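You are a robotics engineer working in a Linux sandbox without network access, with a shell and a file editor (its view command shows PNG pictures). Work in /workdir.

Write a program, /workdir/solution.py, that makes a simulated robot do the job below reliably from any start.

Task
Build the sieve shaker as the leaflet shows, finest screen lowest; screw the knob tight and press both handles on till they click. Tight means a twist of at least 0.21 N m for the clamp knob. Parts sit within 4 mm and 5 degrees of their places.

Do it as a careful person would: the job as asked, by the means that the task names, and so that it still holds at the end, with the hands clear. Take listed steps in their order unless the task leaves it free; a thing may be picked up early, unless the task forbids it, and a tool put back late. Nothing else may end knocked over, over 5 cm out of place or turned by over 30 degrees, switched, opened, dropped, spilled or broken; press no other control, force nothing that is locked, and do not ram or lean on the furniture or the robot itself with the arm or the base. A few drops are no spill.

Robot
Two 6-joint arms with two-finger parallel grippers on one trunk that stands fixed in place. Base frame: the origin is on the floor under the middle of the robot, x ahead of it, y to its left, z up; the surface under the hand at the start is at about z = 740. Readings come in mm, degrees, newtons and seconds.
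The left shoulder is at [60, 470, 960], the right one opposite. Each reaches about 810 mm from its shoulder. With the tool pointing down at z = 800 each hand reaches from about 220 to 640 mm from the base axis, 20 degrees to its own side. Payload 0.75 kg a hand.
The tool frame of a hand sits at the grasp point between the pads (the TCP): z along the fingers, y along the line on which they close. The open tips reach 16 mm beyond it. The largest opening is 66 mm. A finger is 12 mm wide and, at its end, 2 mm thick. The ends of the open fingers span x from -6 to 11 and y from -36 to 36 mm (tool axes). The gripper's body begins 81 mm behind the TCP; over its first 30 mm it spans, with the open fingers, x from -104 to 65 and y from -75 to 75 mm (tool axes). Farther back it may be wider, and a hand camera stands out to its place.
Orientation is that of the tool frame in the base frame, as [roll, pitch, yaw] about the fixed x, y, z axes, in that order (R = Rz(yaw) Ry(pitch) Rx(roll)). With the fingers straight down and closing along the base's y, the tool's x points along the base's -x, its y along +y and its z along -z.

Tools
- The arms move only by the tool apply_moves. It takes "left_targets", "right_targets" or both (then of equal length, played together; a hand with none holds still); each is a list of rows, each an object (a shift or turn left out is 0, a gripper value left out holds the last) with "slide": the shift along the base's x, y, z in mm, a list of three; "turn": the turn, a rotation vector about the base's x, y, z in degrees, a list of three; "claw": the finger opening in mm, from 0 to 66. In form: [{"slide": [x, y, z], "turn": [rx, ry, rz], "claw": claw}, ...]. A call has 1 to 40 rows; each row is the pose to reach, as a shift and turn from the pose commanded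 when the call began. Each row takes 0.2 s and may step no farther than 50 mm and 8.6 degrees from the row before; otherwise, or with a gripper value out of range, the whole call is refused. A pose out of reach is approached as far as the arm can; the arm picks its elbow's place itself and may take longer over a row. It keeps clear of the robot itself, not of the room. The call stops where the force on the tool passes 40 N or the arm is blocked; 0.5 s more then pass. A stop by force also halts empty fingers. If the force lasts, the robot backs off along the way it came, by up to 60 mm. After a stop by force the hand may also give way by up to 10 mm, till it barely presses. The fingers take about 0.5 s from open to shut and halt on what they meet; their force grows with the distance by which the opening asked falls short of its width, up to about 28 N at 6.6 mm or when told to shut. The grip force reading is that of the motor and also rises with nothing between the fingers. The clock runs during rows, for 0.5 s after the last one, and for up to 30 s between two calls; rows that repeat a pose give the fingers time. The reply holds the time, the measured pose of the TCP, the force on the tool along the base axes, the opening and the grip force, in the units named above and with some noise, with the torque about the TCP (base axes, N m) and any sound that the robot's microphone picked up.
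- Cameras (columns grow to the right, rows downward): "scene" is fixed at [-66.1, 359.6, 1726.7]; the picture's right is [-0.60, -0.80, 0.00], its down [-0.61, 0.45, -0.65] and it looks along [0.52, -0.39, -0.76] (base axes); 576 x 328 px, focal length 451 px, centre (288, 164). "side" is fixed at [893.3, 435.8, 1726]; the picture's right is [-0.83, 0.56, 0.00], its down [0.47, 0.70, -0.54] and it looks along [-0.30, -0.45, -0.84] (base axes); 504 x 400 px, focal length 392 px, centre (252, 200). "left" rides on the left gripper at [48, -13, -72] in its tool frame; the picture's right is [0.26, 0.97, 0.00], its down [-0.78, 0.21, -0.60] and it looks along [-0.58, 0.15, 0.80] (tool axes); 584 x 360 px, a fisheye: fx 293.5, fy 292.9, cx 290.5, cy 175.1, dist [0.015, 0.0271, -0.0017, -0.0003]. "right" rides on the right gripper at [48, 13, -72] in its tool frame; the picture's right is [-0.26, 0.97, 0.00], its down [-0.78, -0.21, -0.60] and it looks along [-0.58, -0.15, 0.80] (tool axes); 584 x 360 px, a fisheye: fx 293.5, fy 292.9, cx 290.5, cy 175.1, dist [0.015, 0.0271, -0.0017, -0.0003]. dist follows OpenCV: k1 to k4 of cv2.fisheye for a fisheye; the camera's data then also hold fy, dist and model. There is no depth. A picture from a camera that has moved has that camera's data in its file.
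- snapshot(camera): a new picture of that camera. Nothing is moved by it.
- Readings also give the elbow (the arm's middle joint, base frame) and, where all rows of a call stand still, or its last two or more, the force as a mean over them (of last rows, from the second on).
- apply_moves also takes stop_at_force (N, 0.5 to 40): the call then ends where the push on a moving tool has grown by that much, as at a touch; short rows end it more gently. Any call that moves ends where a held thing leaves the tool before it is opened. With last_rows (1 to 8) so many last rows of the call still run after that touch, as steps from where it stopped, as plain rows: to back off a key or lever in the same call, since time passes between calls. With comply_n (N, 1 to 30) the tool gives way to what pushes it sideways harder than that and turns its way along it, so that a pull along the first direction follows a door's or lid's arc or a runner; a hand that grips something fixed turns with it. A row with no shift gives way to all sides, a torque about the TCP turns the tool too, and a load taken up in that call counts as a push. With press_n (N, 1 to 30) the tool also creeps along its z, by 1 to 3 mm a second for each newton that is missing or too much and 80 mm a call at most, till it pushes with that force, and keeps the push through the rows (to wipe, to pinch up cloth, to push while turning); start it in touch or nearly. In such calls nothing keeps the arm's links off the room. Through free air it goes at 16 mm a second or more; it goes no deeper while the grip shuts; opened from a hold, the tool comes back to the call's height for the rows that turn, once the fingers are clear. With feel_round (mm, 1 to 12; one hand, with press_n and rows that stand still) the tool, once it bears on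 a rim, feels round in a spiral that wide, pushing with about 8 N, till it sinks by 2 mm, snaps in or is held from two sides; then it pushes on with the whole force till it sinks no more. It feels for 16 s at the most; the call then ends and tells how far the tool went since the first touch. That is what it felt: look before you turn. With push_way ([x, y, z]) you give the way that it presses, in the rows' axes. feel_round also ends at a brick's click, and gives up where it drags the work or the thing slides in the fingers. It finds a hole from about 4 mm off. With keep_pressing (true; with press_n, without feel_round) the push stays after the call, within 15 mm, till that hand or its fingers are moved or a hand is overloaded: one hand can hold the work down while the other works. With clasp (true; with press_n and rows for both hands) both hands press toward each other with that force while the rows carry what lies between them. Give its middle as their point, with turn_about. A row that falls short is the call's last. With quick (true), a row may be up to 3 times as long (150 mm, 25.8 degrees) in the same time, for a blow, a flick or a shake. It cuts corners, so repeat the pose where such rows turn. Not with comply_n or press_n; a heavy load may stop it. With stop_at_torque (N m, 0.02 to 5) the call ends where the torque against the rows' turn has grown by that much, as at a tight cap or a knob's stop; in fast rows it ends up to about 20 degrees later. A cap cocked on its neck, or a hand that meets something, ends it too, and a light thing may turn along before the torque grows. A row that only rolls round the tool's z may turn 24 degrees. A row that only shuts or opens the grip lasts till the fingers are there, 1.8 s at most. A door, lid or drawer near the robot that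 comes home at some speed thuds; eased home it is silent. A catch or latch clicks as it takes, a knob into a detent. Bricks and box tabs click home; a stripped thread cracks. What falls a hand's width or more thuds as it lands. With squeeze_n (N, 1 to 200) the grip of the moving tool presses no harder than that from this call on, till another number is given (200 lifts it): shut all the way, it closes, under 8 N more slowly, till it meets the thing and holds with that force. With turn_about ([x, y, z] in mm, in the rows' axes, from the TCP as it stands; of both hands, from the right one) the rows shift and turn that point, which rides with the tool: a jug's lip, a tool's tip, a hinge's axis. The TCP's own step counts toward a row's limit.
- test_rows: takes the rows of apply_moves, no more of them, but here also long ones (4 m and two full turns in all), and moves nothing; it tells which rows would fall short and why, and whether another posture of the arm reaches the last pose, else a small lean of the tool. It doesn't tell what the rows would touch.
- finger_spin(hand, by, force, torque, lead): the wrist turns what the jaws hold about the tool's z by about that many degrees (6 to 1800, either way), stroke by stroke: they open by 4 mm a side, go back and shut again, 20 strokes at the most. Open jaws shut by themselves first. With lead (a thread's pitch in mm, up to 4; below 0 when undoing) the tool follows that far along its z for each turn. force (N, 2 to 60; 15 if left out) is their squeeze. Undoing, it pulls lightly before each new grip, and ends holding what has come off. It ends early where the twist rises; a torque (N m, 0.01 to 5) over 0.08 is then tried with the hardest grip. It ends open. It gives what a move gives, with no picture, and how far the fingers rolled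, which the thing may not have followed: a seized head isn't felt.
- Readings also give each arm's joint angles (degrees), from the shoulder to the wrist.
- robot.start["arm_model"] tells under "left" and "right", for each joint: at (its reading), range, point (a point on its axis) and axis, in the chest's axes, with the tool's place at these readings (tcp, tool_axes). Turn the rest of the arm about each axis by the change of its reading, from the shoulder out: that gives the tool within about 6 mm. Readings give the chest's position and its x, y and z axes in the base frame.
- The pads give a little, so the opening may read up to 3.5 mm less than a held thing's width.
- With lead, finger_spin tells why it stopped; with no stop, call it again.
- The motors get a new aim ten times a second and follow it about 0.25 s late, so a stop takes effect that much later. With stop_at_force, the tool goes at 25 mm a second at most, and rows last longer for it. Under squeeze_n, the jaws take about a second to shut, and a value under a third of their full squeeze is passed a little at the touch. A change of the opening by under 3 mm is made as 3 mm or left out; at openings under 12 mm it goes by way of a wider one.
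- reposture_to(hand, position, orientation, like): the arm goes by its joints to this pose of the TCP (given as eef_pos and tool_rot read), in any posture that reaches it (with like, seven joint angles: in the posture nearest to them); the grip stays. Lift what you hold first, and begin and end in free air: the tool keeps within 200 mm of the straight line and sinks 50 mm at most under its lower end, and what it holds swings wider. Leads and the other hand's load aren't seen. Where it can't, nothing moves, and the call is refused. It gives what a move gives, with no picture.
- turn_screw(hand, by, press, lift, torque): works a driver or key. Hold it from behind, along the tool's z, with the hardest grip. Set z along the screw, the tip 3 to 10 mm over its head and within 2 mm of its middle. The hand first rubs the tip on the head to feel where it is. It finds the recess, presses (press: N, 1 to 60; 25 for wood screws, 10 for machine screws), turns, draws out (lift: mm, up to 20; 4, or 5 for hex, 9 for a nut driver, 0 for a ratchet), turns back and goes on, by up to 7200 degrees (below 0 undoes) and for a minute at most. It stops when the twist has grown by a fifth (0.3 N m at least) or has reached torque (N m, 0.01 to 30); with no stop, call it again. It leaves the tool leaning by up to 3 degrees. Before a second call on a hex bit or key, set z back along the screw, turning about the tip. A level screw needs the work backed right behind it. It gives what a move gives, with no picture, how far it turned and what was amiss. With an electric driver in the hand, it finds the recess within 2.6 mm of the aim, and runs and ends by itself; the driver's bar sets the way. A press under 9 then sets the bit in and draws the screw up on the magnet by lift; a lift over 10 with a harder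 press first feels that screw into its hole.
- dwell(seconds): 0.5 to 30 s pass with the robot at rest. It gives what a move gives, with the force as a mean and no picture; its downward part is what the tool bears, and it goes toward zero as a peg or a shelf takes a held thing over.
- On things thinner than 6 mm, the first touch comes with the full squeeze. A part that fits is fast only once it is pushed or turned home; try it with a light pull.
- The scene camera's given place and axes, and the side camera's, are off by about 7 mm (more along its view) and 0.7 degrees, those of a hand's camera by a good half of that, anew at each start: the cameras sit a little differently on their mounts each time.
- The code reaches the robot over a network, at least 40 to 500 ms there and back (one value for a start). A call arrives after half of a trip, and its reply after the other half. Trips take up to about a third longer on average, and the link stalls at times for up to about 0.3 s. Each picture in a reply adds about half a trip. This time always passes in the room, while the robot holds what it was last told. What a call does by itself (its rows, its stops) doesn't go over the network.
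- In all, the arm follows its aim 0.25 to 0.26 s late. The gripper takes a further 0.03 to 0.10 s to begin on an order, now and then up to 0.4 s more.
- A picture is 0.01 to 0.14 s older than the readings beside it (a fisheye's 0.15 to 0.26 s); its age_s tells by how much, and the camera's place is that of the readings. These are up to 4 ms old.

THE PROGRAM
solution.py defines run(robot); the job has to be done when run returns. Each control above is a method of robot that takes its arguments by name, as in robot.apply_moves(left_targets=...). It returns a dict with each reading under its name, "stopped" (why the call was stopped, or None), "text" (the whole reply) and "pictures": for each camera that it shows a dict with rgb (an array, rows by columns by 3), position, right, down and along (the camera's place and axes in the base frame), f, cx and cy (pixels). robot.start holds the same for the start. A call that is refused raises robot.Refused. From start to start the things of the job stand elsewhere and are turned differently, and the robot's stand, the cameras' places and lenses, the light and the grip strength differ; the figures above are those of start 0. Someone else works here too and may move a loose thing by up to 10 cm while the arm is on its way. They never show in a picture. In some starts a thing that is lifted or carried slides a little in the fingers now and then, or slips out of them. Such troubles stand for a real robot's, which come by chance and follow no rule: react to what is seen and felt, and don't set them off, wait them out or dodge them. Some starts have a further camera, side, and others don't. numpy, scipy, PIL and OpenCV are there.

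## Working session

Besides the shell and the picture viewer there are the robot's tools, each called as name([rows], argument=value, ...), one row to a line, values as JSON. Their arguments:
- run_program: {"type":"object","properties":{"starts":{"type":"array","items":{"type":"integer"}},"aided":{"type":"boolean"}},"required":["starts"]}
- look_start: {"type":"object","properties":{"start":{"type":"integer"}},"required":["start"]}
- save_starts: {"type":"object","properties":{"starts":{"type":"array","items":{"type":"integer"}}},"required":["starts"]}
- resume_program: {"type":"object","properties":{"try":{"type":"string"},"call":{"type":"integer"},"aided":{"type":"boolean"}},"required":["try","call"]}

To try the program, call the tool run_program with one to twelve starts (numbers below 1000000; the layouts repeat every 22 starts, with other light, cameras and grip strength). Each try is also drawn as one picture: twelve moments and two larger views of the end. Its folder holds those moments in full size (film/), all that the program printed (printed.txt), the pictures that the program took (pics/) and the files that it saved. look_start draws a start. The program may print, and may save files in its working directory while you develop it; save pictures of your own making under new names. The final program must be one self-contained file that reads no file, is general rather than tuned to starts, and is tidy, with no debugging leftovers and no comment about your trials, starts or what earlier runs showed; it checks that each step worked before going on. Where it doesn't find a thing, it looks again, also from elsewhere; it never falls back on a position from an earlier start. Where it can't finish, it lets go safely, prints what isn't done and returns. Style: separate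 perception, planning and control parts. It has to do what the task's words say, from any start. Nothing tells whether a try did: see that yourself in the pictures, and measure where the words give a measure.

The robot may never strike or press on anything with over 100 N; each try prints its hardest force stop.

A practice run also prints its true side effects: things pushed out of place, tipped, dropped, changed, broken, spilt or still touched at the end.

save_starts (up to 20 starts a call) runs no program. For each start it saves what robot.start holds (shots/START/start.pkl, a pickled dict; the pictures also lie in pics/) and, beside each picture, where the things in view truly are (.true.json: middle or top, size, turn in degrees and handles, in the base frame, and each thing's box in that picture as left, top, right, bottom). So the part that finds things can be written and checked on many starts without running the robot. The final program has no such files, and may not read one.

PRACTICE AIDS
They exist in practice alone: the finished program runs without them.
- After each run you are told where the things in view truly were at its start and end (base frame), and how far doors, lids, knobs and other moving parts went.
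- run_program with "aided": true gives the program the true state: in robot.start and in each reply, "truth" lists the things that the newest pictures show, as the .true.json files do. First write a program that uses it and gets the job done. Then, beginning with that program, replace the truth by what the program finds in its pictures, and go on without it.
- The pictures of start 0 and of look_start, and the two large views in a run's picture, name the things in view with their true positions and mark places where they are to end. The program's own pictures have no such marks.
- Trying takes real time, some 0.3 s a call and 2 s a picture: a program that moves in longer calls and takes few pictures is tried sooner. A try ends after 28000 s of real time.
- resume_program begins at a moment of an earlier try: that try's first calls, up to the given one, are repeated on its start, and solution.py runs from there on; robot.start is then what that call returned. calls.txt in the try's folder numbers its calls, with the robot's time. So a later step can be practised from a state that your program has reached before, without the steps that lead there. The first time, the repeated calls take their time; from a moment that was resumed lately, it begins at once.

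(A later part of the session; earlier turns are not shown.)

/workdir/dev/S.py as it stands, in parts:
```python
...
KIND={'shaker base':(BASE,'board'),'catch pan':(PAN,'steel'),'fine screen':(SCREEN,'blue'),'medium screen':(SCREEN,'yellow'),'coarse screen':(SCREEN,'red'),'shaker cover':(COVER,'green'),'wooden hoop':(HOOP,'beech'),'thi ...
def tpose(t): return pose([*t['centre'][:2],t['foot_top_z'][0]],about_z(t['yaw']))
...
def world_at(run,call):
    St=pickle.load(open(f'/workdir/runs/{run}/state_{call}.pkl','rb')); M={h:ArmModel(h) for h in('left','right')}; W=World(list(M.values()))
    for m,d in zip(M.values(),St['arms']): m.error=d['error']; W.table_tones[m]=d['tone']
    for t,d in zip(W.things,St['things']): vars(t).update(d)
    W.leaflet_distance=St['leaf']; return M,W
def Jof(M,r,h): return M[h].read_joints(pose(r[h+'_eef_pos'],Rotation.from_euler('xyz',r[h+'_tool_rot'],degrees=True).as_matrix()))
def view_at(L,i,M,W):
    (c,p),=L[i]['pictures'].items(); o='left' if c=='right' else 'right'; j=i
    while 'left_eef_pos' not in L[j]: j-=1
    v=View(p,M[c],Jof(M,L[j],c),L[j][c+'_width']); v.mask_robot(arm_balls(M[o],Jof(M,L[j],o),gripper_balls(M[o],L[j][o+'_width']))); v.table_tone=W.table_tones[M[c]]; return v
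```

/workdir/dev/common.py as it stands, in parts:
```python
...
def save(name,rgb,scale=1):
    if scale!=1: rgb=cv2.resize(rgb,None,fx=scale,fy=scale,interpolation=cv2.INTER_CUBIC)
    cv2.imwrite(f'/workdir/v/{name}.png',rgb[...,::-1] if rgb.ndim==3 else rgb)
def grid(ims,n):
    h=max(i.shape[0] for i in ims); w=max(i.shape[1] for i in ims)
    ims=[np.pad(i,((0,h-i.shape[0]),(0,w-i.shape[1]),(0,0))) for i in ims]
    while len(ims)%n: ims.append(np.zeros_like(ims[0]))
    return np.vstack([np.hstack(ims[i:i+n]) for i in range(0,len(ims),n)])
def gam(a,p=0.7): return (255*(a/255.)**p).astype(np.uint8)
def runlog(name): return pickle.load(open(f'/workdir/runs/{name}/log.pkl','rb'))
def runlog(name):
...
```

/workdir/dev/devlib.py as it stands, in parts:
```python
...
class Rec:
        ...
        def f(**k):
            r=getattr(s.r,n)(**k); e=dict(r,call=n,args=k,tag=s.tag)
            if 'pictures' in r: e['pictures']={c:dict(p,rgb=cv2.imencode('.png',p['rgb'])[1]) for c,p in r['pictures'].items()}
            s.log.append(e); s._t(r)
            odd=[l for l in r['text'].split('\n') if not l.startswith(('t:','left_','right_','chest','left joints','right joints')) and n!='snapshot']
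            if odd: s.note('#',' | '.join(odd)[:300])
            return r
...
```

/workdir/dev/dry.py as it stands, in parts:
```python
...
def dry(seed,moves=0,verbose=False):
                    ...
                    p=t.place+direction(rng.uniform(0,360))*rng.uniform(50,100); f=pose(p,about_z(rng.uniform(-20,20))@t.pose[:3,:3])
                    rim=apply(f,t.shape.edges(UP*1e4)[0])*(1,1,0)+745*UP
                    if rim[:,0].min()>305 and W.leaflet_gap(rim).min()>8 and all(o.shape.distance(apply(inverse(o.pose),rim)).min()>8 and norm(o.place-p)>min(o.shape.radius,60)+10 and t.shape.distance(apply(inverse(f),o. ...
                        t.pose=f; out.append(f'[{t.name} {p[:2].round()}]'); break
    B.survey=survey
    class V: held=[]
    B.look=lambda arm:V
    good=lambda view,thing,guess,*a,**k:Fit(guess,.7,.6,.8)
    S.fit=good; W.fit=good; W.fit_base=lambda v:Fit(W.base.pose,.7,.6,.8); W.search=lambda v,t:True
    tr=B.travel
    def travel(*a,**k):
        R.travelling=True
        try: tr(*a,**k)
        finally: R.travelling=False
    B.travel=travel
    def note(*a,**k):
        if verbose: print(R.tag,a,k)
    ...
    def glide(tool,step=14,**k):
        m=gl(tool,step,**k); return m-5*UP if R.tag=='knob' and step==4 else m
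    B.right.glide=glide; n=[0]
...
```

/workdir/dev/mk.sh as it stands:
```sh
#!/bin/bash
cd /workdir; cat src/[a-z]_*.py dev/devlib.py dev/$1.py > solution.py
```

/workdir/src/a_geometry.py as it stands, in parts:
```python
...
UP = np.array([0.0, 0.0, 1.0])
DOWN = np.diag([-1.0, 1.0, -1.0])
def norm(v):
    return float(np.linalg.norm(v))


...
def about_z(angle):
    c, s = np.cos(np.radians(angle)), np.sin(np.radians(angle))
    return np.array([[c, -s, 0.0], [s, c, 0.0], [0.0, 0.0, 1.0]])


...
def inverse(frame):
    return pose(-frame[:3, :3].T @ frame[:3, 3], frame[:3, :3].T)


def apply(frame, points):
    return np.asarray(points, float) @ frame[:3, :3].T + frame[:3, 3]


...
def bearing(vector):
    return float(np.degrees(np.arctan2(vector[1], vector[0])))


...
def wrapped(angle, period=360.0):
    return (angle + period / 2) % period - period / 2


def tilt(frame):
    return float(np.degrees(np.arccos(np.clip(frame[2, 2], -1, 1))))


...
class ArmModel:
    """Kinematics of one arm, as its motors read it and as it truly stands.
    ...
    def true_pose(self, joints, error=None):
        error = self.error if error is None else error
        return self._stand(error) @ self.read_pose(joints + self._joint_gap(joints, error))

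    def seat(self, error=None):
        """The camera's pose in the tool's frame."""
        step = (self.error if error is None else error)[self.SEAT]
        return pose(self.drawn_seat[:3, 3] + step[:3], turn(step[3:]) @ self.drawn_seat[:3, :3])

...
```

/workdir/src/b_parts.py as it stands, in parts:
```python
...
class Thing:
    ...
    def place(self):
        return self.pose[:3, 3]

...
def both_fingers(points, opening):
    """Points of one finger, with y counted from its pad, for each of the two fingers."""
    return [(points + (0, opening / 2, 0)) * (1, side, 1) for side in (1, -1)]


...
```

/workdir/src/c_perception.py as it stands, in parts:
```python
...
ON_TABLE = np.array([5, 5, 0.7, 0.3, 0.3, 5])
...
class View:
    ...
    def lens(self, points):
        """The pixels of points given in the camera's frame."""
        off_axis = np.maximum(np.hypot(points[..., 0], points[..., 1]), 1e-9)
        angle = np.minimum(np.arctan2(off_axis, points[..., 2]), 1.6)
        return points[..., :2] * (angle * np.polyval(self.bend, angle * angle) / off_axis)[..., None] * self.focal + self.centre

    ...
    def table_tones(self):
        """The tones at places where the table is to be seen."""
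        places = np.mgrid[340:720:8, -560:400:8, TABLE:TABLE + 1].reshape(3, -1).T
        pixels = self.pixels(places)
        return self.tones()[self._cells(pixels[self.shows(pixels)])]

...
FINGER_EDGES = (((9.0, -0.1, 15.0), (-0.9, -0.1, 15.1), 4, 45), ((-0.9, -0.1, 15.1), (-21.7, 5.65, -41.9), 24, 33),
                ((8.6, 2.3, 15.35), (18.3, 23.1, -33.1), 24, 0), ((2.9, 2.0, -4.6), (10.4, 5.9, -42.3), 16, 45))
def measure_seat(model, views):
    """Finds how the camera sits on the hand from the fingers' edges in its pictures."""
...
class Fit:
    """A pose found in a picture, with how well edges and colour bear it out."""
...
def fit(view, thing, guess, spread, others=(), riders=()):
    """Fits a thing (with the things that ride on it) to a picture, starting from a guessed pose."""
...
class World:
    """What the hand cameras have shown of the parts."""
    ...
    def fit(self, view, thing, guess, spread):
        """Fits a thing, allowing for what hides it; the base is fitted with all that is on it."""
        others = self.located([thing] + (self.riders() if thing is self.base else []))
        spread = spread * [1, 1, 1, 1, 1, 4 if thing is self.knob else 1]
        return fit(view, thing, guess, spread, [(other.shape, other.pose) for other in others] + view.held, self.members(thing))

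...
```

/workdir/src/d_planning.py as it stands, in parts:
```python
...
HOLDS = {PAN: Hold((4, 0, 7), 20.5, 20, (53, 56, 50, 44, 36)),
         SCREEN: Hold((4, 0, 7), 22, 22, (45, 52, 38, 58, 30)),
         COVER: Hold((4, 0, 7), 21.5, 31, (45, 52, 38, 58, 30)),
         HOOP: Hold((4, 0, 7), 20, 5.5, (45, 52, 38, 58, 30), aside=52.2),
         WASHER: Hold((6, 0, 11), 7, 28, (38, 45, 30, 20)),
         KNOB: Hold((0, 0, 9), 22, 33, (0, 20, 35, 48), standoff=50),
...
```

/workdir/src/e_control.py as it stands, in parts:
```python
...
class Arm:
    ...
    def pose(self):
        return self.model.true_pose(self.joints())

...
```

```bash
cd /workdir/dev; cat t6.py | head -30; head -12 t4.py
```

```text
from S import *
import re
for run in ('019_start0','019_start3','019_start4','019_start6'):
  L=runlog(run); M,W=world_at(run,28)
  notes=[(int(l.split()[0]),l) for l in open(f'../runs/{run}/notes.txt') if ' load d' in l]
  for i,r in enumerate(L):
    if r['call']!='apply_moves' or i<28: continue
    for h in ('left','right'):
      T=r['args'].get(h+'_targets')
      if T and len(T)==2 and T[0].get('claw')==0 and r['tag'] not in('screw_knob','tow','mount_handle'):
        th=[t for t in W.things if t.name==r['tag']][0]; hold=HOLDS[th.shape]; tool=M[h].true_pose(Jof(M,r,h)); pad=apply(tool,hold.pad)
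        j=i
        while L[j]['call']!='snapshot': j-=1
        v=view_at(L,j,M,W); tt=[t for t in L[j].get('truth',[]) if KIND.get(t['name'])==(th.shape,th.colour)]
        if not tt: continue
        t=min(tt,key=lambda t:norm(np.array(t['centre'])-pad)); f=fit(v,th,tpose(t),np.array([5,5,4,2,2,5.])); f0=fit(v,th,tpose(t),ON_TABLE)
        n=[l for k,l in notes if k>i][:1]
        print(run[-1],i,h[0],r['tag'][:6].ljust(6),'padz %.1f'%(pad[2]-740-hold.height),'free',f.pose[:3,3]-tpose(t)[:3,3],'t%.1f'%tilt(f.pose),'flat',f0.pose[:3,3]-tpose(t)[:3,3],'J',Jof(M,r,h)[[1,2,3,4]].round(),re.findall(r'd=\((\S+ \S+ \S+)',n[0]) if n else '')
from S import *
def world_of(s):
    M={h:ArmModel(h) for h in('left','right')}; W=World(list(M.values())); T=alltruth(s)
    for th in W.things:
        t=[t for t in T if KIND.get(t['name'])==(th.shape,th.colour)]
        if t: T.remove(t[0]); th.pose=tpose(t[0])
    return M,W
if __name__=='__main__':
  for s in eval(sys.argv[1]):
    t0=time.time(); M,W=world_of(s); P=Planner(W); R,Lm=M['right'],M['left']; out=[]
    if any(t.pose is None for t in W.things): print(s,'missing'); continue
    hoops=sorted(W.hoops,key=lambda h:norm(h.place-R.shoulder))
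```

```bash
cd /workdir/dev; cat > t11.py <<'E'
# re-run the survey on logged pictures
from S import *
def survey(run):
    L=runlog(run); M={h:ArmModel(h) for h in('left','right')}; W=World(list(M.values())); views=[]
    idx=[i for i,r in enumerate(L[:30]) if r['call']=='snapshot' and r['tag'] in('finding the parts','survey')]
    for h in M:
        W.table_tones[M[h]]=None
    for h in M:
        own=[view_at(L,i,M,W) for i in idx if h in L[i]['pictures']]; measure_seat(M[h],own)
        own=[view_at(L,i,M,W) for i in idx if h in L[i]['pictures']]; views+=own
    t0=time.time(); W.survey(views)
    T=[t for r in L[:30] for t in r.get('truth',[])]; out=[]
    for th in W.things:
        c=[t for t in T if KIND.get(t['name'])==(th.shape,th.colour)]
        if th.pose is None: out.append(th.name+' MISSING'); continue
        if c:
            t=min(c,key=lambda t:norm(np.array(t['centre'][:2])-th.place[:2])); out.append('%s %.1f'%(th.name[:2],norm(np.array(t['centre'][:2])-th.place[:2]))+(' yaw%.1f'%wrapped(bearing(th.pose[:,0])-t['yaw'],180) if th is W.base else ''))
    print(run,len(views),'%.0fs'%(time.time()-t0),*out,'| base',[(round(float(f.edges),2),round(float(f.merit),2)) for f in (W.fit(v,W.base,W.base.pose,ON_TABLE) for v in views) if f.seen>.5],flush=True)
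for r in sys.argv[1:]: survey(r)
E
(python t11.py 020_start0 020_start2 019_start4 > /tmp/a.txt &  python t11.py 020_start3 020_start5 019_start6; wait; cat /tmp/a.txt)
```

```text
020_start3 12 35s fi 4.0 me 4.6 co 2.3 co 3.2 ba 2.7 yaw0.1 ho 2.5 ho 2.5 ho 2.9 pa 2.7 wa 3.1 kn 3.5 ha 3.9 ha 3.2 | base [(0.53, 0.84), (0.6, 0.86), (0.6, 0.76), (0.71, 1.07), (0.65, 0.84)]
020_start5 12 33s fi 5.2 me 3.6 co 3.5 co 5.6 ba 3.4 yaw0.1 ho 4.6 ho 4.3 ho 3.7 pa 4.3 wa 3.5 kn 3.7 ha 3.0 ha 3.9 | base [(0.52, 0.84), (0.62, 0.89), (0.56, 0.79), (0.58, 0.74), (0.66, 1.01), (0.64, 0.92), (0.64, 0.99), (0.69, 0.89)]
020_start0 12 36s fi 12.6 me 5.2 co 8.1 co 10.6 ba 9.1 yaw-0.3 ho 6.7 ho 5.9 ho 9.0 pa 6.2 wa 7.1 kn 7.9 ha 10.1 ha 6.7 | base [(0.63, 0.99), (0.63, 0.91), (0.64, 0.91), (0.73, 1.03), (0.68, 1.06), (0.63, 0.84)]
020_start2 12 33s fi 2.5 me 3.6 co 1.0 co 1.8 ba 1.9 yaw0.2 ho 2.0 ho 2.4 ho 1.3 pa 2.8 wa 2.8 kn 2.4 ha 3.1 ha 3.4 | base [(0.61, 0.93), (0.6, 0.88), (0.58, 0.87), (0.59, 0.74), (0.66, 1.02), (0.62, 0.99), (0.74, 1.09), (0.68, 0.84)]Traceback (most recent call last):
  File "/workdir/dev/t11.py", line 19, in <module>
    for r in sys.argv[1:]: survey(r)
                           ~~~~~~^^^
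  File "/workdir/dev/t11.py", line 11, in survey
    t0=time.time(); W.survey(views)
                    ~~~~~~~~^^^^^^^
  File "src", line 912, in survey
  File "src", line 927, in first_calibration
    return _nx.concatenate(arrs, 0, dtype=dtype, casting=casting)
           ~~~~~~~~~~~~~~~^^^^^^^^^^^^^^^^^^^^^^^^^^^^^^^^^^^^^^^
ValueError: need at least one array to concatenate
Traceback (most recent call last):
  File "/workdir/dev/t11.py", line 19, in <module>
    for r in sys.argv[1:]: survey(r)
                           ~~~~~~^^^
  File "/workdir/dev/t11.py", line 11, in survey
    t0=time.time(); W.survey(views)
                    ~~~~~~~~^^^^^^^
  File "src", line 912, in survey
  File "src", line 927, in first_calibration
ValueError: need at least one array to concatenate
```

```bash
cd /workdir/dev; python - <<'E'
s=open('dry.py').read()
s=s.replace("return m-5*UP if R.tag=='knob' and step==4 else m","return m+4*UP if R.tag=='knob' and step==3 else m")
s=s.replace("W.search=lambda v,t:True","W.search=lambda v,t:True; W.fit_seated=lambda v,t,seat:Fit(W.base.pose@pose(seat),.7,.6,.8)")
s=s.replace("class V: held=[]","class V: held=[]; eye=np.zeros(3)")
open('dry.py','w').write(s)
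E
(python dry.py "[1,7]" > /tmp/a.txt 2>&1 &  python dry.py "[8,9]"; wait; cat /tmp/a.txt); ./mk.sh y1
```

```text
8 OK cpu24 t665 gap 14.6 pressing handle 2 home right high 1030 pan reach 518 L tow
9 OK cpu21 t657 gap 3.0 cover right high 1030 pan reach 518 L tow
1 OK cpu21 t676 gap 14.3 pressing handle 2 home right high 1091 fine screen reach 518 L tow
7 OK cpu21 t670 gap 13.8 pressing handle 2 home right high 1044 fine screen reach 518 L tow
```

run_program(starts=[0,1,3,5,7,8,9,10], aided=true)

```text
start 0: the program did not end by itself; ended at 39 s after 28 calls; force stops 0; side effects: none; picture: runs/021_start0/film.png
truly, at the start (base frame, mm): shaker base middle [570.0, -106.0, 837.0], turned -95.0 degrees; catch pan middle [485.0, 127.0, 755.0], turned -57.0 degrees; fine screen middle [716.0, -507.0, 755.0], turned -94.0 degrees; wooden hoop middle [736.0, 308.0, 755.0], turned -90.0 degrees; medium screen middle [530.0, 342.0, 755.0], turned -95.0 degrees; wooden hoop middle [412.0, -500.0, 755.0], turned -95.0 degrees; coarse screen middle [357.0, -231.0, 755.0], turned -98.0 degrees; wooden hoop middle [643.0, 171.0, 755.0], turned -102.0 degrees; shaker cover middle [631.0, -335.0, 754.0], turned -93.0 degrees; thick washer middle [427.0, -44.0, 745.0], turned -98.0 degrees; clamp knob middle [429.0, -125.0, 754.0], turned -78.0 degrees; wooden handle middle [405.0, 17.0, 776.0], turned -69.0 degrees; wooden handle middle [486.0, -274.0, 776.0], turned -79.0 degrees
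truly, at the end (base frame, mm): shaker base middle [570.0, -106.0, 837.0], turned -95.0 degrees; catch pan middle [485.0, 127.0, 755.0], turned -57.0 degrees; fine screen middle [716.0, -507.0, 755.0], turned -94.0 degrees; wooden hoop middle [736.0, 308.0, 755.0], turned -90.0 degrees; medium screen middle [530.0, 342.0, 755.0], turned -95.0 degrees; wooden hoop middle [412.0, -500.0, 755.0], turned -95.0 degrees; coarse screen middle [357.0, -231.0, 755.0], turned -98.0 degrees; wooden hoop middle [643.0, 171.0, 755.0], turned -102.0 degrees; shaker cover middle [631.0, -335.0, 754.0], turned -93.0 degrees; thick washer middle [427.0, -44.0, 745.0], turned -98.0 degrees; clamp knob middle [429.0, -125.0, 754.0], turned -78.0 degrees; wooden handle middle [405.0, 17.0, 776.0], turned -69.0 degrees; wooden handle middle [486.0, -274.0, 776.0], turned -79.0 degrees

start 1: the program ran to its end; ended at 997 s after 439 calls; force stops 0; side effects: none; picture: runs/021_start1/film.png
truly, at the start (base frame, mm): shaker base middle [594.0, -84.0, 837.0], turned -76.0 degrees; catch pan middle [408.0, 140.0, 755.0], turned -107.0 degrees; fine screen middle [600.0, -494.0, 755.0], turned -83.0 degrees; wooden hoop middle [727.0, 319.0, 755.0], turned -99.0 degrees; medium screen middle [539.0, 329.0, 755.0], turned -92.0 degrees; wooden hoop middle [400.0, -503.0, 755.0], turned -108.0 degrees; coarse screen middle [414.0, -326.0, 755.0], turned -86.0 degrees; wooden hoop middle [602.0, 137.0, 755.0], turned -105.0 degrees; shaker cover middle [643.0, -345.0, 754.0], turned -91.0 degrees; thick washer middle [415.0, -71.0, 745.0], turned -119.0 degrees; clamp knob middle [415.0, -138.0, 754.0], turned -91.0 degrees; wooden handle middle [418.0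, -11.0, 776.0], turned -126.0 degrees; wooden handle middle [460.0, -222.0, 776.0], turned -99.0 degrees
truly, at the end (base frame, mm): shaker base middle [551.0, -307.0, 837.0], turned -101.0 degrees; catch pan middle [551.0, -308.0, 775.0], turned -168.0 degrees; fine screen middle [551.0, -308.0, 800.0], turned -122.0 degrees; wooden hoop middle [551.0, -307.0, 843.0], turned -168.0 degrees; medium screen middle [551.0, -307.0, 834.0], turned -163.0 degrees; wooden hoop middle [550.0, -308.0, 877.0], turned -117.0 degrees; coarse screen middle [550.0, -307.0, 868.0], turned -157.0 degrees; wooden hoop middle [551.0, -308.0, 809.0], turned 130.0 degrees; shaker cover middle [550.0, -307.0, 900.0], turned -71.0 degrees; thick washer middle [550.0, -307.0, 920.0], turned 172.0 degrees; clamp knob middle [551.0, -307.0, 939.0], turned -22.0 degrees; wooden handle middle [532.0, -406.0, 796.0], turned -112.0 degrees; wooden handle middle [569.0, -209.0, 796.0], turned -150.0 degrees
DONE

start 3: the program ran to its end; ended at 1021 s after 500 calls; force stops 0; side effects: none; picture: runs/021_start3/film.png
truly, at the start (base frame, mm): shaker base middle [566.0, -122.0, 837.0], turned -89.0 degrees; catch pan middle [365.0, 88.0, 755.0], turned -102.0 degrees; fine screen middle [629.0, -540.0, 755.0], turned -109.0 degrees; wooden hoop middle [726.0, 278.0, 755.0], turned -97.0 degrees; medium screen middle [362.0, 252.0, 755.0], turned -97.0 degrees; wooden hoop middle [454.0, -507.0, 755.0], turned -96.0 degrees; coarse screen middle [427.0, -354.0, 755.0], turned -86.0 degrees; wooden hoop middle [635.0, 103.0, 755.0], turned -116.0 degrees; shaker cover middle [639.0, -343.0, 754.0], turned -87.0 degrees; thick washer middle [469.0, -105.0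, 745.0], turned -89.0 degrees; clamp knob middle [455.0, -159.0, 754.0], turned -69.0 degrees; wooden handle middle [490.0, 87.0, 776.0], turned -65.0 degrees; wooden handle middle [531.0, -295.0, 776.0], turned -105.0 degrees
truly, at the end (base frame, mm): shaker base middle [547.0, -336.0, 837.0], turned -37.0 degrees; catch pan middle [547.0, -336.0, 775.0], turned -74.0 degrees; fine screen middle [547.0, -336.0, 800.0], turned -14.0 degrees; wooden hoop middle [549.0, -337.0, 877.0], turned -47.0 degrees; medium screen middle [548.0, -336.0, 834.0], turned -74.0 degrees; wooden hoop middle [548.0, -336.0, 843.0], turned -8.0 degrees; coarse screen middle [548.0, -337.0, 868.0], turned 2.0 degrees; wooden hoop middle [547.0, -336.0, 809.0], turned -50.0 degrees; shaker cover middle [548.0, -337.0, 900.0], turned -58.0 degrees; thick washer middle [548.0, -336.0, 920.0], turned 32.0 degrees; clamp knob middle [547.0, -336.0, 939.0], turned 71.0 degrees; wooden handle middle [627.0, -397.0, 796.0], turned -52.0 degrees; wooden handle middle [468.0, -276.0, 796.0], turned -124.0 degrees
DONE

start 5: the program ran to its end; ended at 899 s after 434 calls; force stops 0; side effects: none; picture: runs/021_start5/film.png
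truly, at the start (base frame, mm): shaker base middle [585.0, -114.0, 837.0], turned -92.0 degrees; catch pan middle [400.0, 141.0, 755.0], turned -67.0 degrees; fine screen middle [605.0, -514.0, 755.0], turned -117.0 degrees; wooden hoop middle [643.0, 271.0, 755.0], turned -98.0 degrees; medium screen middle [493.0, 332.0, 755.0], turned -92.0 degrees; wooden hoop middle [377.0, -486.0, 755.0], turned -100.0 degrees; coarse screen middle [448.0, -328.0, 755.0], turned -79.0 degrees; wooden hoop middle [633.0, 101.0, 755.0], turned -107.0 degrees; shaker cover middle [635.0, -341.0, 754.0], turned -95.0 degrees; thick washer middle [414.0, -104.0, 745.0], turned -57.0 degrees; clamp knob middle [474.0, -164.0, 754.0], turned -59.0 degrees; wooden handle middle [435.0, -18.0, 776.0], turned -92.0 degrees; wooden handle middle [393.0, -165.0, 776.0], turned -108.0 degrees
truly, at the end (base frame, mm): shaker base middle [552.0, -363.0, 837.0], turned -103.0 degrees; catch pan middle [553.0, -363.0, 775.0], turned -58.0 degrees; fine screen middle [553.0, -363.0, 800.0], turned -124.0 degrees; wooden hoop middle [551.0, -363.0, 843.0], turned -168.0 degrees; medium screen middle [552.0, -362.0, 834.0], turned -116.0 degrees; wooden hoop middle [553.0, -363.0, 877.0], turned -105.0 degrees; coarse screen middle [552.0, -363.0, 868.0], turned -125.0 degrees; wooden hoop middle [553.0, -362.0, 809.0], turned -101.0 degrees; shaker cover middle [553.0, -363.0, 900.0], turned -105.0 degrees; thick washer middle [552.0, -363.0, 920.0], turned -9.0 degrees; clamp knob middle [552.0, -363.0, 939.0], turned 18.0 degrees; wooden handle middle [530.0, -461.0, 796.0], turned -80.0 degrees; wooden handle middle [575.0, -266.0, 796.0], turned -169.0 degrees
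DONE

start 7: the program ran to its end; ended at 1000 s after 447 calls; force stops 0; side effects: none; picture: runs/021_start7/film.png
truly, at the start (base frame, mm): shaker base middle [615.0, -94.0, 837.0], turned -80.0 degrees; catch pan middle [408.0, 106.0, 755.0], turned -98.0 degrees; fine screen middle [656.0, -516.0, 755.0], turned -87.0 degrees; wooden hoop middle [666.0, 288.0, 755.0], turned -88.0 degrees; medium screen middle [454.0, 320.0, 755.0], turned -124.0 degrees; wooden hoop middle [418.0, -503.0, 755.0], turned -79.0 degrees; coarse screen middle [411.0, -348.0, 755.0], turned -79.0 degrees; wooden hoop middle [634.0, 128.0, 755.0], turned -71.0 degrees; shaker cover middle [636.0, -325.0, 754.0], turned -99.0 degrees; thick washer middle [452.0, -85.0, 745.0], turned -122.0 degrees; clamp knob middle [485.0, -188.0, 754.0], turned -104.0 degrees; wooden handle middle [397.0, -28.0, 776.0], turned -74.0 degrees; wooden handle middle [382.0, -159.0, 776.0], turned -74.0 degrees
truly, at the end (base frame, mm): shaker base middle [561.0, -398.0, 837.0], turned -103.0 degrees; catch pan middle [561.0, -398.0, 775.0], turned -75.0 degrees; fine screen middle [561.0, -398.0, 800.0], turned -72.0 degrees; wooden hoop middle [561.0, -398.0, 843.0], turned 164.0 degrees; medium screen middle [561.0, -399.0, 834.0], turned -178.0 degrees; wooden hoop middle [560.0, -400.0, 877.0], turned -78.0 degrees; coarse screen middle [561.0, -399.0, 868.0], turned -146.0 degrees; wooden hoop middle [561.0, -398.0, 809.0], turned 168.0 degrees; shaker cover middle [561.0, -399.0, 900.0], turned -67.0 degrees; thick washer middle [561.0, -399.0, 920.0], turned 147.0 degrees; clamp knob middle [561.0, -398.0, 939.0], turned -35.0 degrees; wooden handle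 middle [539.0, -496.0, 796.0], turned -73.0 degrees; wooden handle middle [583.0, -301.0, 796.0], turned -136.0 degrees
DONE

start 8: the program ran to its end; ended at 608 s after 280 calls; force stops 0; side effects: none; picture: runs/021_start8/film.png
truly, at the start (base frame, mm): shaker base middle [607.0, -112.0, 837.0], turned -86.0 degrees; catch pan middle [412.0, 136.0, 755.0], turned -63.0 degrees; fine screen middle [669.0, -512.0, 755.0], turned -78.0 degrees; wooden hoop middle [709.0, 283.0, 755.0], turned -118.0 degrees; medium screen middle [437.0, 312.0, 755.0], turned -95.0 degrees; wooden hoop middle [487.0, -500.0, 755.0], turned -84.0 degrees; coarse screen middle [385.0, -322.0, 755.0], turned -112.0 degrees; wooden hoop middle [609.0, 115.0, 755.0], turned -57.0 degrees; shaker cover middle [641.0, -333.0, 754.0], turned -100.0 degrees; thick washer middle [494.0, -178.0, 745.0], turned -73.0 degrees; clamp knob middle [412.0, -131.0, 754.0], turned -63.0 degrees; wooden handle middle [418.0, 30.0, 776.0], turned -89.0 degrees; wooden handle middle [390.0, -190.0, 776.0], turned -119.0 degrees
truly, at the end (base frame, mm): shaker base middle [609.0, -112.0, 837.0], turned -86.0 degrees; catch pan middle [609.0, -112.0, 775.0], turned -107.0 degrees; fine screen middle [609.0, -111.0, 800.0], turned -41.0 degrees; wooden hoop middle [609.0, -112.0, 877.0], turned 80.0 degrees; medium screen middle [609.0, -112.0, 834.0], turned -140.0 degrees; wooden hoop middle [609.0, -111.0, 843.0], turned -51.0 degrees; coarse screen middle [609.0, -111.0, 868.0], turned -87.0 degrees; wooden hoop middle [609.0, -111.0, 809.0], turned -158.0 degrees; shaker cover middle [609.0, -112.0, 900.0], turned -54.0 degrees; thick washer middle [532.0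, -111.0, 745.0], turned -118.0 degrees; clamp knob middle [412.0, -131.0, 754.0], turned -63.0 degrees; wooden handle middle [418.0, 30.0, 776.0], turned -89.0 degrees; wooden handle middle [390.0, -190.0, 776.0], turned -119.0 degrees
FAILED washer Trouble('the fingers missed the washer')

start 9: the program did not end by itself; ended at 51 s after 28 calls; force stops 0; side effects: none; picture: runs/021_start9/film.png
truly, at the start (base frame, mm): shaker base middle [567.0, -94.0, 837.0], turned -86.0 degrees; catch pan middle [407.0, 110.0, 755.0], turned -104.0 degrees; fine screen middle [583.0, -515.0, 755.0], turned -98.0 degrees; wooden hoop middle [663.0, 335.0, 755.0], turned -116.0 degrees; medium screen middle [422.0, 274.0, 755.0], turned -114.0 degrees; wooden hoop middle [422.0, -506.0, 755.0], turned -117.0 degrees; coarse screen middle [439.0, -309.0, 755.0], turned -97.0 degrees; wooden hoop middle [636.0, 114.0, 755.0], turned -88.0 degrees; shaker cover middle [721.0, -332.0, 754.0], turned -76.0 degrees; thick washer middle [429.0, -72.0, 745.0], turned -88.0 degrees; clamp knob middle [426.0, -129.0, 754.0], turned -96.0 degrees; wooden handle middle [424.0, -11.0, 776.0], turned -84.0 degrees; wooden handle middle [425.0, -190.0, 776.0], turned -117.0 degrees
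truly, at the end (base frame, mm): shaker base middle [567.0, -94.0, 837.0], turned -86.0 degrees; catch pan middle [407.0, 110.0, 755.0], turned -104.0 degrees; fine screen middle [583.0, -515.0, 755.0], turned -98.0 degrees; wooden hoop middle [663.0, 335.0, 755.0], turned -116.0 degrees; medium screen middle [422.0, 274.0, 755.0], turned -114.0 degrees; wooden hoop middle [422.0, -506.0, 755.0], turned -117.0 degrees; coarse screen middle [439.0, -309.0, 755.0], turned -97.0 degrees; wooden hoop middle [636.0, 114.0, 755.0], turned -88.0 degrees; shaker cover middle [721.0, -332.0, 754.0], turned -76.0 degrees; thick washer middle [429.0, -72.0, 745.0], turned -88.0 degrees; clamp knob middle [426.0, -129.0, 754.0], turned -96.0 degrees; wooden handle middle [424.0, -11.0, 776.0], turned -84.0 degrees; wooden handle middle [425.0, -190.0, 776.0], turned -117.0 degrees

start 10: the program ran to its end; ended at 986 s after 443 calls; force stops 0; side effects: none; picture: runs/021_start10/film.png
truly, at the start (base frame, mm): shaker base middle [582.0, -106.0, 837.0], turned -84.0 degrees; catch pan middle [460.0, 109.0, 755.0], turned -99.0 degrees; fine screen middle [603.0, -529.0, 755.0], turned -93.0 degrees; wooden hoop middle [682.0, 317.0, 755.0], turned -75.0 degrees; medium screen middle [435.0, 279.0, 755.0], turned -119.0 degrees; wooden hoop middle [450.0, -511.0, 755.0], turned -108.0 degrees; coarse screen middle [467.0, -336.0, 755.0], turned -113.0 degrees; wooden hoop middle [616.0, 122.0, 755.0], turned -79.0 degrees; shaker cover middle [650.0, -345.0, 754.0], turned -97.0 degrees; thick washer middle [409.0, -118.0, 745.0], turned -70.0 degrees; clamp knob middle [467.0, -113.0, 754.0], turned -87.0 degrees; wooden handle middle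 [410.0, -50.0, 776.0], turned -102.0 degrees; wooden handle middle [404.0, -200.0, 776.0], turned -107.0 degrees
truly, at the end (base frame, mm): shaker base middle [555.0, -286.0, 837.0], turned -95.0 degrees; catch pan middle [555.0, -286.0, 775.0], turned -88.0 degrees; fine screen middle [556.0, -286.0, 800.0], turned -64.0 degrees; wooden hoop middle [555.0, -286.0, 877.0], turned -146.0 degrees; medium screen middle [555.0, -286.0, 834.0], turned -163.0 degrees; wooden hoop middle [555.0, -286.0, 843.0], turned -83.0 degrees; coarse screen middle [555.0, -285.0, 868.0], turned -98.0 degrees; wooden hoop middle [554.0, -286.0, 809.0], turned -119.0 degrees; shaker cover middle [555.0, -285.0, 900.0], turned -74.0 degrees; thick washer middle [555.0, -285.0, 920.0], turned -49.0 degrees; clamp knob middle [555.0, -286.0, 939.0], turned -25.0 degrees; wooden handle middle [546.0, -385.0, 796.0], turned -82.0 degrees; wooden handle middle [565.0, -186.0, 796.0], turned -156.0 degrees
DONE
```

```bash
cd /workdir/runs; for s in 0 9; do ls 021_start$s; tail -5 021_start$s/printed.txt; tail -2 021_start$s/calls.txt; done; free -m; grep -h "TROUBLE\|MOVED\|RAKE\|found\|#" 021_start{1,3,5,7,10}/notes.txt | cut -c1-150; echo; awk '/== state cover/{f=1} f' 021_start8/notes.txt | cut -c1-170 | head -40
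```

```text
calls.txt
film
film.png
notes.txt
pics
printed.txt
solution.py
27 35.8 s snapshot
28 39.2 s apply_moves
calls.txt
film
film.png
notes.txt
pics
printed.txt
solution.py
27 47.0 s snapshot
28 50.8 s apply_moves
               total        used        free      shared  buff/cache   available
Mem:            3984         357        3466          13         382        3627
Swap:              0           0           0
51 MOVED fine screen was=(597.1 -492.9 740.0) now=(539.7 -552.0 740.0)
410 # heard: snap
434 # heard: snap
212 MOVED cover was=(637.0 -340.3 740.0) now=(723.1 -378.9 740.0)
402 TROUBLE the knob cannot be found
452 MOVED handle was=(434.5 -314.8 740.0) now=(409.2 -377.5 740.0)
472 # heard: snap
495 # heard: snap
107 MOVED medium screen was=(496.2 334.3 740.0) now=(439.1 329.2 740.0)
407 # heard: snap
429 # heard: snap
110 # stopped in row 8 (left hand): the held thing left the tool; the commanded pose is now the measured one
110 TROUBLE the left arm was stopped: stopped in row 8 (left hand): the held thing left the tool; the commanded pose is now the measured one
120 found medium screen at=(436.6 205.2 740.0) tilt=0.00
419 # heard: snap
442 # heard: snap
202 found hoop at=(354.6 35.7 740.0) tilt=0.00
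202 MOVED hoop was=(405.6 91.9 740.0) now=(354.6 35.7 740.0)
415 # heard: snap
438 # heard: snap

229 == state cover t=507
232 approach washer right (38, 0) d=(0.65 -3.3 -0.67)
234 TROUBLE the fingers missed the washer
239 sight shift=(2.36 0.58 -0.56 -0.02 -0.06 -0.27) base=(0.69 0.99 0.22)
241 approach washer right (38, 0) d=(10.1 23.1 1.59)
243 approach washer right (38, 0) d=(1.33 2.43 -0.45)
245 TROUBLE the fingers missed the washer
250 sight shift=(-0.09 -0.15 -0.47 -0.04 -0.03 0.03) base=(0.68 0.99 0.19)
252 approach washer right (38, 0) d=(4.2 8.8 -0.24)
254 TROUBLE the fingers missed the washer
259 sight shift=(-0.41 0.62 0.17 0.08 0.02 0.00) base=(0.66 0.98 0.26)
261 MOVED washer was=(511.9 -146.8 740.0) now=(517.7 -113.4 740.0)
263 approach washer right (38, 0) d=(-0.04 -1.49 -0.85)
265 TROUBLE the fingers missed the washer
270 sight shift=(0.48 -0.55 -0.04 0.00 -0.00 0.03) base=(0.68 0.98 0.29)
272 approach washer right (38, 0) d=(11.6 2.03 -0.32)
274 approach washer right (45, 0) d=(0.37 -0.22 -1.06)
276 TROUBLE the fingers missed the washer
276 Traceback (most recent call last):
  File "solution.py", line 2085, in flow
    R.tag=name; B.attempt(step,*a); mark(R,B,name)
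                ~~~~~~~~~^^^^^^^^^
  File "solution.py", line 2010, in attempt
    raise last
  File "solution.py", line 2006, in attempt
    return step(*arguments)
  File "solution.py", line 1821, in mount
    self.put_on(thing, socket)
    ~~~~~~~~~~~^^^^^^^^^^^^^^^
  File "solution.py", line 1805, in put_on
    frame = mounts[self.fetch(thing, mounts)].frame
                   ~~~~~~~~~~^^^^^^^^^^^^^^^
  File "solution.py", line 1640, in fetch
    self.take(self.right, thing, grip)
    ~~~~~~~~~^^^^^^^^^^^^^^^^^^^^^^^^^
  File "solution.py", line 1561, in take
    raise Trouble(f"the fingers missed the {thing.name}")
<run_path>.Trouble: the fingers missed the washer
```

View /workdir/v/a.png

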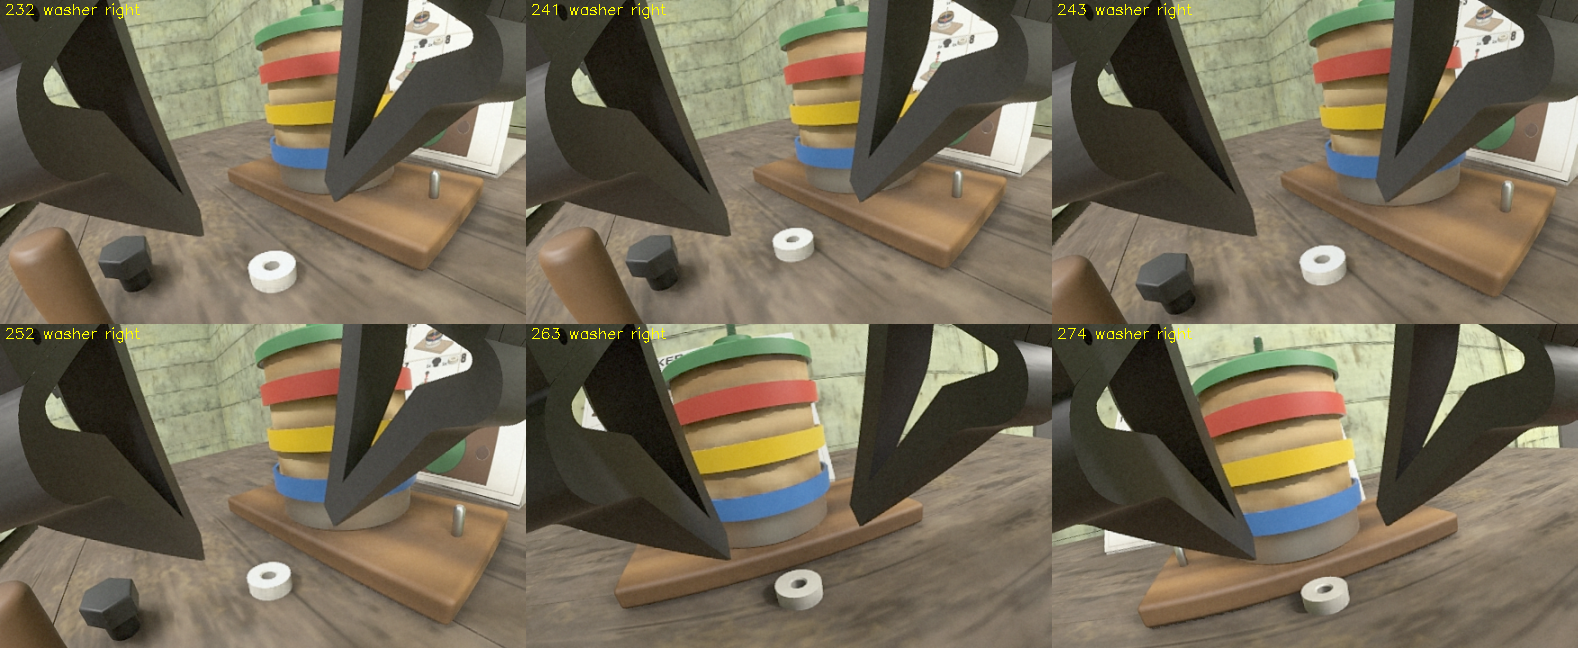

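```bash
cd /workdir/dev; cat > t12.py <<'E'
from S import *
import os,re
np.set_printoptions(precision=1,floatmode='fixed',sign=' ')
name=sys.argv[1]
for run in sys.argv[2:]:
  L=runlog(run); states=sorted(int(f[6:-4]) for f in os.listdir('../runs/'+run) if f.startswith('state_')); N=open(f'../runs/{run}/notes.txt').read().split('\n')
  for n,l in enumerate(N):
    w=l.split()
    if w[1:3]==['approach',name]:
        i=int(w[0]); h='left' if 'left' in w else 'right'; j=[k for k in range(i+1,i+4) if L[k]['args'].get(h+'_targets',[{}])[0].get('claw')==0]
        if not j: continue
        j=j[0]; M,W=world_at(run,max(s for s in states if s<i)); th=[t for t in W.things if t.name.startswith(name)][0]; hold=HOLDS[th.shape]
        v=view_at(L,i,M,W); t=min((t for t in L[i]['truth'] if KIND.get(t['name'])==(th.shape,th.colour)),key=lambda t:norm(t['centre']-v.eye))
        f=fit(v,th,tpose(t),np.array([7,7,2,.3,.3,5])); f2=fit(v,th,f.pose,np.array([5,5,6,2,2,5.]))
        tool=M[h].true_pose(Jof(M,L[j-1],h)); pad=apply(tool,hold.pad); ax=about_z(bearing(tool[:3,2]))
        nx=[x for x in N[n+1:n+2]][0]
        print(run[1:3],run[9:],i,'lean%.0f'%tilt(tool@pose(axes=DOWN)),'pad-fit',(pad-f.pose[:3,3])@ax,'pad-free',(pad-f2.pose[:3,3])@ax,'fit-true',(f.pose[:3,3]-tpose(t)[:3,3])@ax,'e%.2f'%f.edges,'w',L[j][h+'_width'],L[j-1][h+'_force'][2],nx[3:45])
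E
python t12.py washer 021_start8 021_start1 021_start3 021_start5 021_start7 021_start10 020_start2 020_start3 019_start3 019_start4 019_start6
```

```text
21 8 232 lean38 pad-fit [ 0.1 -0.3  7.7] pad-free [-0.2 -0.3  7.9] fit-true [-2.5 -3.1 -0.6] e0.78 w 0.0 0.3  TROUBLE the fingers missed the washer
21 8 243 lean38 pad-fit [-0.2 -0.2  8.1] pad-free [-0.6 -0.2  8.4] fit-true [-2.6 -3.6 -0.6] e0.80 w 0.0 -1.1  TROUBLE the fingers missed the washer
21 8 252 lean38 pad-fit [-1.7 -0.3  8.5] pad-free [-2.3 -0.3  8.9] fit-true [-2.4 -2.9 -0.9] e0.78 w 0.0 0.8  TROUBLE the fingers missed the washer
21 8 263 lean38 pad-fit [-0.2  0.9  8.1] pad-free [-0.5  0.9  8.3] fit-true [-0.4  2.0 -0.9] e0.74 w 0.0 -0.6  TROUBLE the fingers missed the washer
21 8 274 lean45 pad-fit [ 0.1  0.3  8.3] pad-free [-0.2  0.3  8.5] fit-true [-0.4  0.9 -1.1] e0.68 w 0.0 0.2  TROUBLE the fingers missed the washer
21 1 241 lean38 pad-fit [ 1.0 -0.8  8.5] pad-free [ 1.0 -0.8  8.4] fit-true [ 0.1  3.1  0.9] e0.75 w 26.8 0.2  load d=(-0.03 -0.77 -1.92 -0.43 -0.32 -0.
21 3 236 lean38 pad-fit [ 2.1 -1.1  7.6] pad-free [ 2.4 -1.1  7.4] fit-true [-6.0  0.7  0.5] e0.80 w 26.7 0.5  load d=(0.08 -0.67 -1.54 -0.28 -0.01 0.00
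21 5 237 lean45 pad-fit [ 1.3 -0.2  7.2] pad-free [ 2.1 -0.3  6.7] fit-true [ 1.1  1.1  2.6] e0.71 w 25.8 -0.5  load d=(-0.31 -0.86 0.25 -0.85 -0.25 0.00
21 7 250 lean38 pad-fit [-1.4 -0.8  7.0] pad-free [-1.3 -0.8  6.8] fit-true [-0.0 -1.3  1.3] e0.75 w 26.2 -0.4  load d=(0.21 0.53 0.14 -0.85 -0.24 -0.00)
21 10 245 lean38 pad-fit [ 0.3 -1.0  7.1] pad-free [ 0.7 -1.1  6.8] fit-true [-6.6  1.0  1.5] e0.75 w 26.1 0.0  load d=(0.05 0.34 -0.82 1.04 0.55 -0.00) 
20 2 227 lean30 pad-fit [-0.4  1.3  9.2] pad-free [-0.1  1.2  8.9] fit-true [-1.1  2.4  1.4] e0.83 w 25.7 0.3  load d=(-0.03 -0.23 -1.84 -0.83 -0.33 0.0
20 3 227 lean38 pad-fit [-1.4  0.5 10.1] pad-free [-1.2  0.5 10.0] fit-true [-6.2  1.0  0.3] e0.77 w 25.4 -0.7  load d=(0.55 0.67 -0.74 -1.85 -1.57 -0.01
```

```bash
cd /workdir/dev; cat > t13.py <<'E'
from S import *
ims=[]
for a in sys.argv[1:]:
    run,i=a.split(':'); i=int(i); L=runlog(run); M,W=world_at(run,28); v=view_at(L,i,M,W); m=v.model; print(run,m.error[m.SEAT])
    s=3; im=cv2.resize(gam(np.clip(v.rgb,0,255),.5),None,fx=s,fy=s,interpolation=cv2.INTER_CUBIC)
    for a_,b_,c_,_ in FINGER_EDGES:
        for ends in both_fingers(np.array([a_,b_]),v.opening):
            for u in v.lens(apply(inverse(m.seat()),np.linspace(*ends,c_))): cv2.circle(im,tuple(np.round((u+.5)*s-.5).astype(int).tolist()),2,(255,0,0),-1)
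    ims.append(np.ascontiguousarray(im[::-1,::-1][300:900,250:1450]))
save('a',grid(ims,1))
E
python t13.py 021_start8:232 021_start7:250; grep "load\|approach" ../runs/021_start8/notes.txt | cut -c1-120 | head -24
```

```text
021_start8 [-1.4   0.61 -1.82 -0.07  0.01  0.01]
021_start7 [-1.47  0.27 -2.46  0.03  0.06 -0.04]
30 approach pan right (53, 0) d=(0.83 -1.84 -2.42)
36 load d=(-0.88 -1.62 -2.63 -0.33 -0.20 -0.00) e=(0.67 0.62) w=17.90
51 approach fine screen right (52, 0) d=(-0.44 0.68 -2.48)
56 load d=(-0.82 -0.02 -1.40 0.61 -0.33 0.00) e=(0.77 0.64) w=20.80
71 approach hoop left (45, 1) d=(-0.51 0.89 0.51)
77 load d=(-0.30 -1.38 -1.73 -0.27 -0.82 0.00) e=(0.74 0.47) w=4.70
86 approach hoop right (45, 1) d=(0.46 -3.6 -2.00)
92 load d=(-0.27 0.34 -1.55 7.0 -1.24 -0.00) e=(0.79 0.50) w=3.40
105 approach medium screen left (45, 0) d=(0.57 0.80 -0.45)
112 load d=(-0.11 0.28 0.16 0.05 -0.14 0.00) e=(0.79 0.60) w=20.80
121 approach medium screen right (45, 0) d=(-0.77 -1.99 -2.16)
127 load d=(-0.87 -1.01 -2.85 0.18 -0.15 0.00) e=(0.79 0.56) w=20.00
141 approach hoop right (45, 1) d=(1.01 1.11 -0.91)
146 load d=(-0.09 -1.20 0.16 5.5 -1.69 -0.00) e=(0.78 0.48) w=3.40
158 approach coarse screen right (45, 0) d=(0.21 5.7 -0.71)
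163 load d=(-0.94 1.52 -0.05 1.58 -0.09 0.00) e=(0.75 0.55) w=20.50
178 approach hoop left (45, 1) d=(-0.32 -0.80 0.45)
184 load d=(-0.06 -2.27 0.05 0.44 -1.42 0.00) e=(0.70 0.44) w=4.40
193 approach hoop right (45, 1) d=(0.58 -3.5 -2.08)
199 load d=(0.49 -2.86 2.20 1.60 -2.78 -0.00) e=(0.77 0.48) w=4.40
210 approach cover right (45, 0) d=(-0.43 0.09 -1.87)
216 load d=(-0.59 -1.13 -2.49 1.28 -0.78 -0.00) e=(0.76 0.58) w=30.40
232 approach washer right (38, 0) d=(0.65 -3.3 -0.67)
241 approach washer right (38, 0) d=(10.1 23.1 1.59)
```

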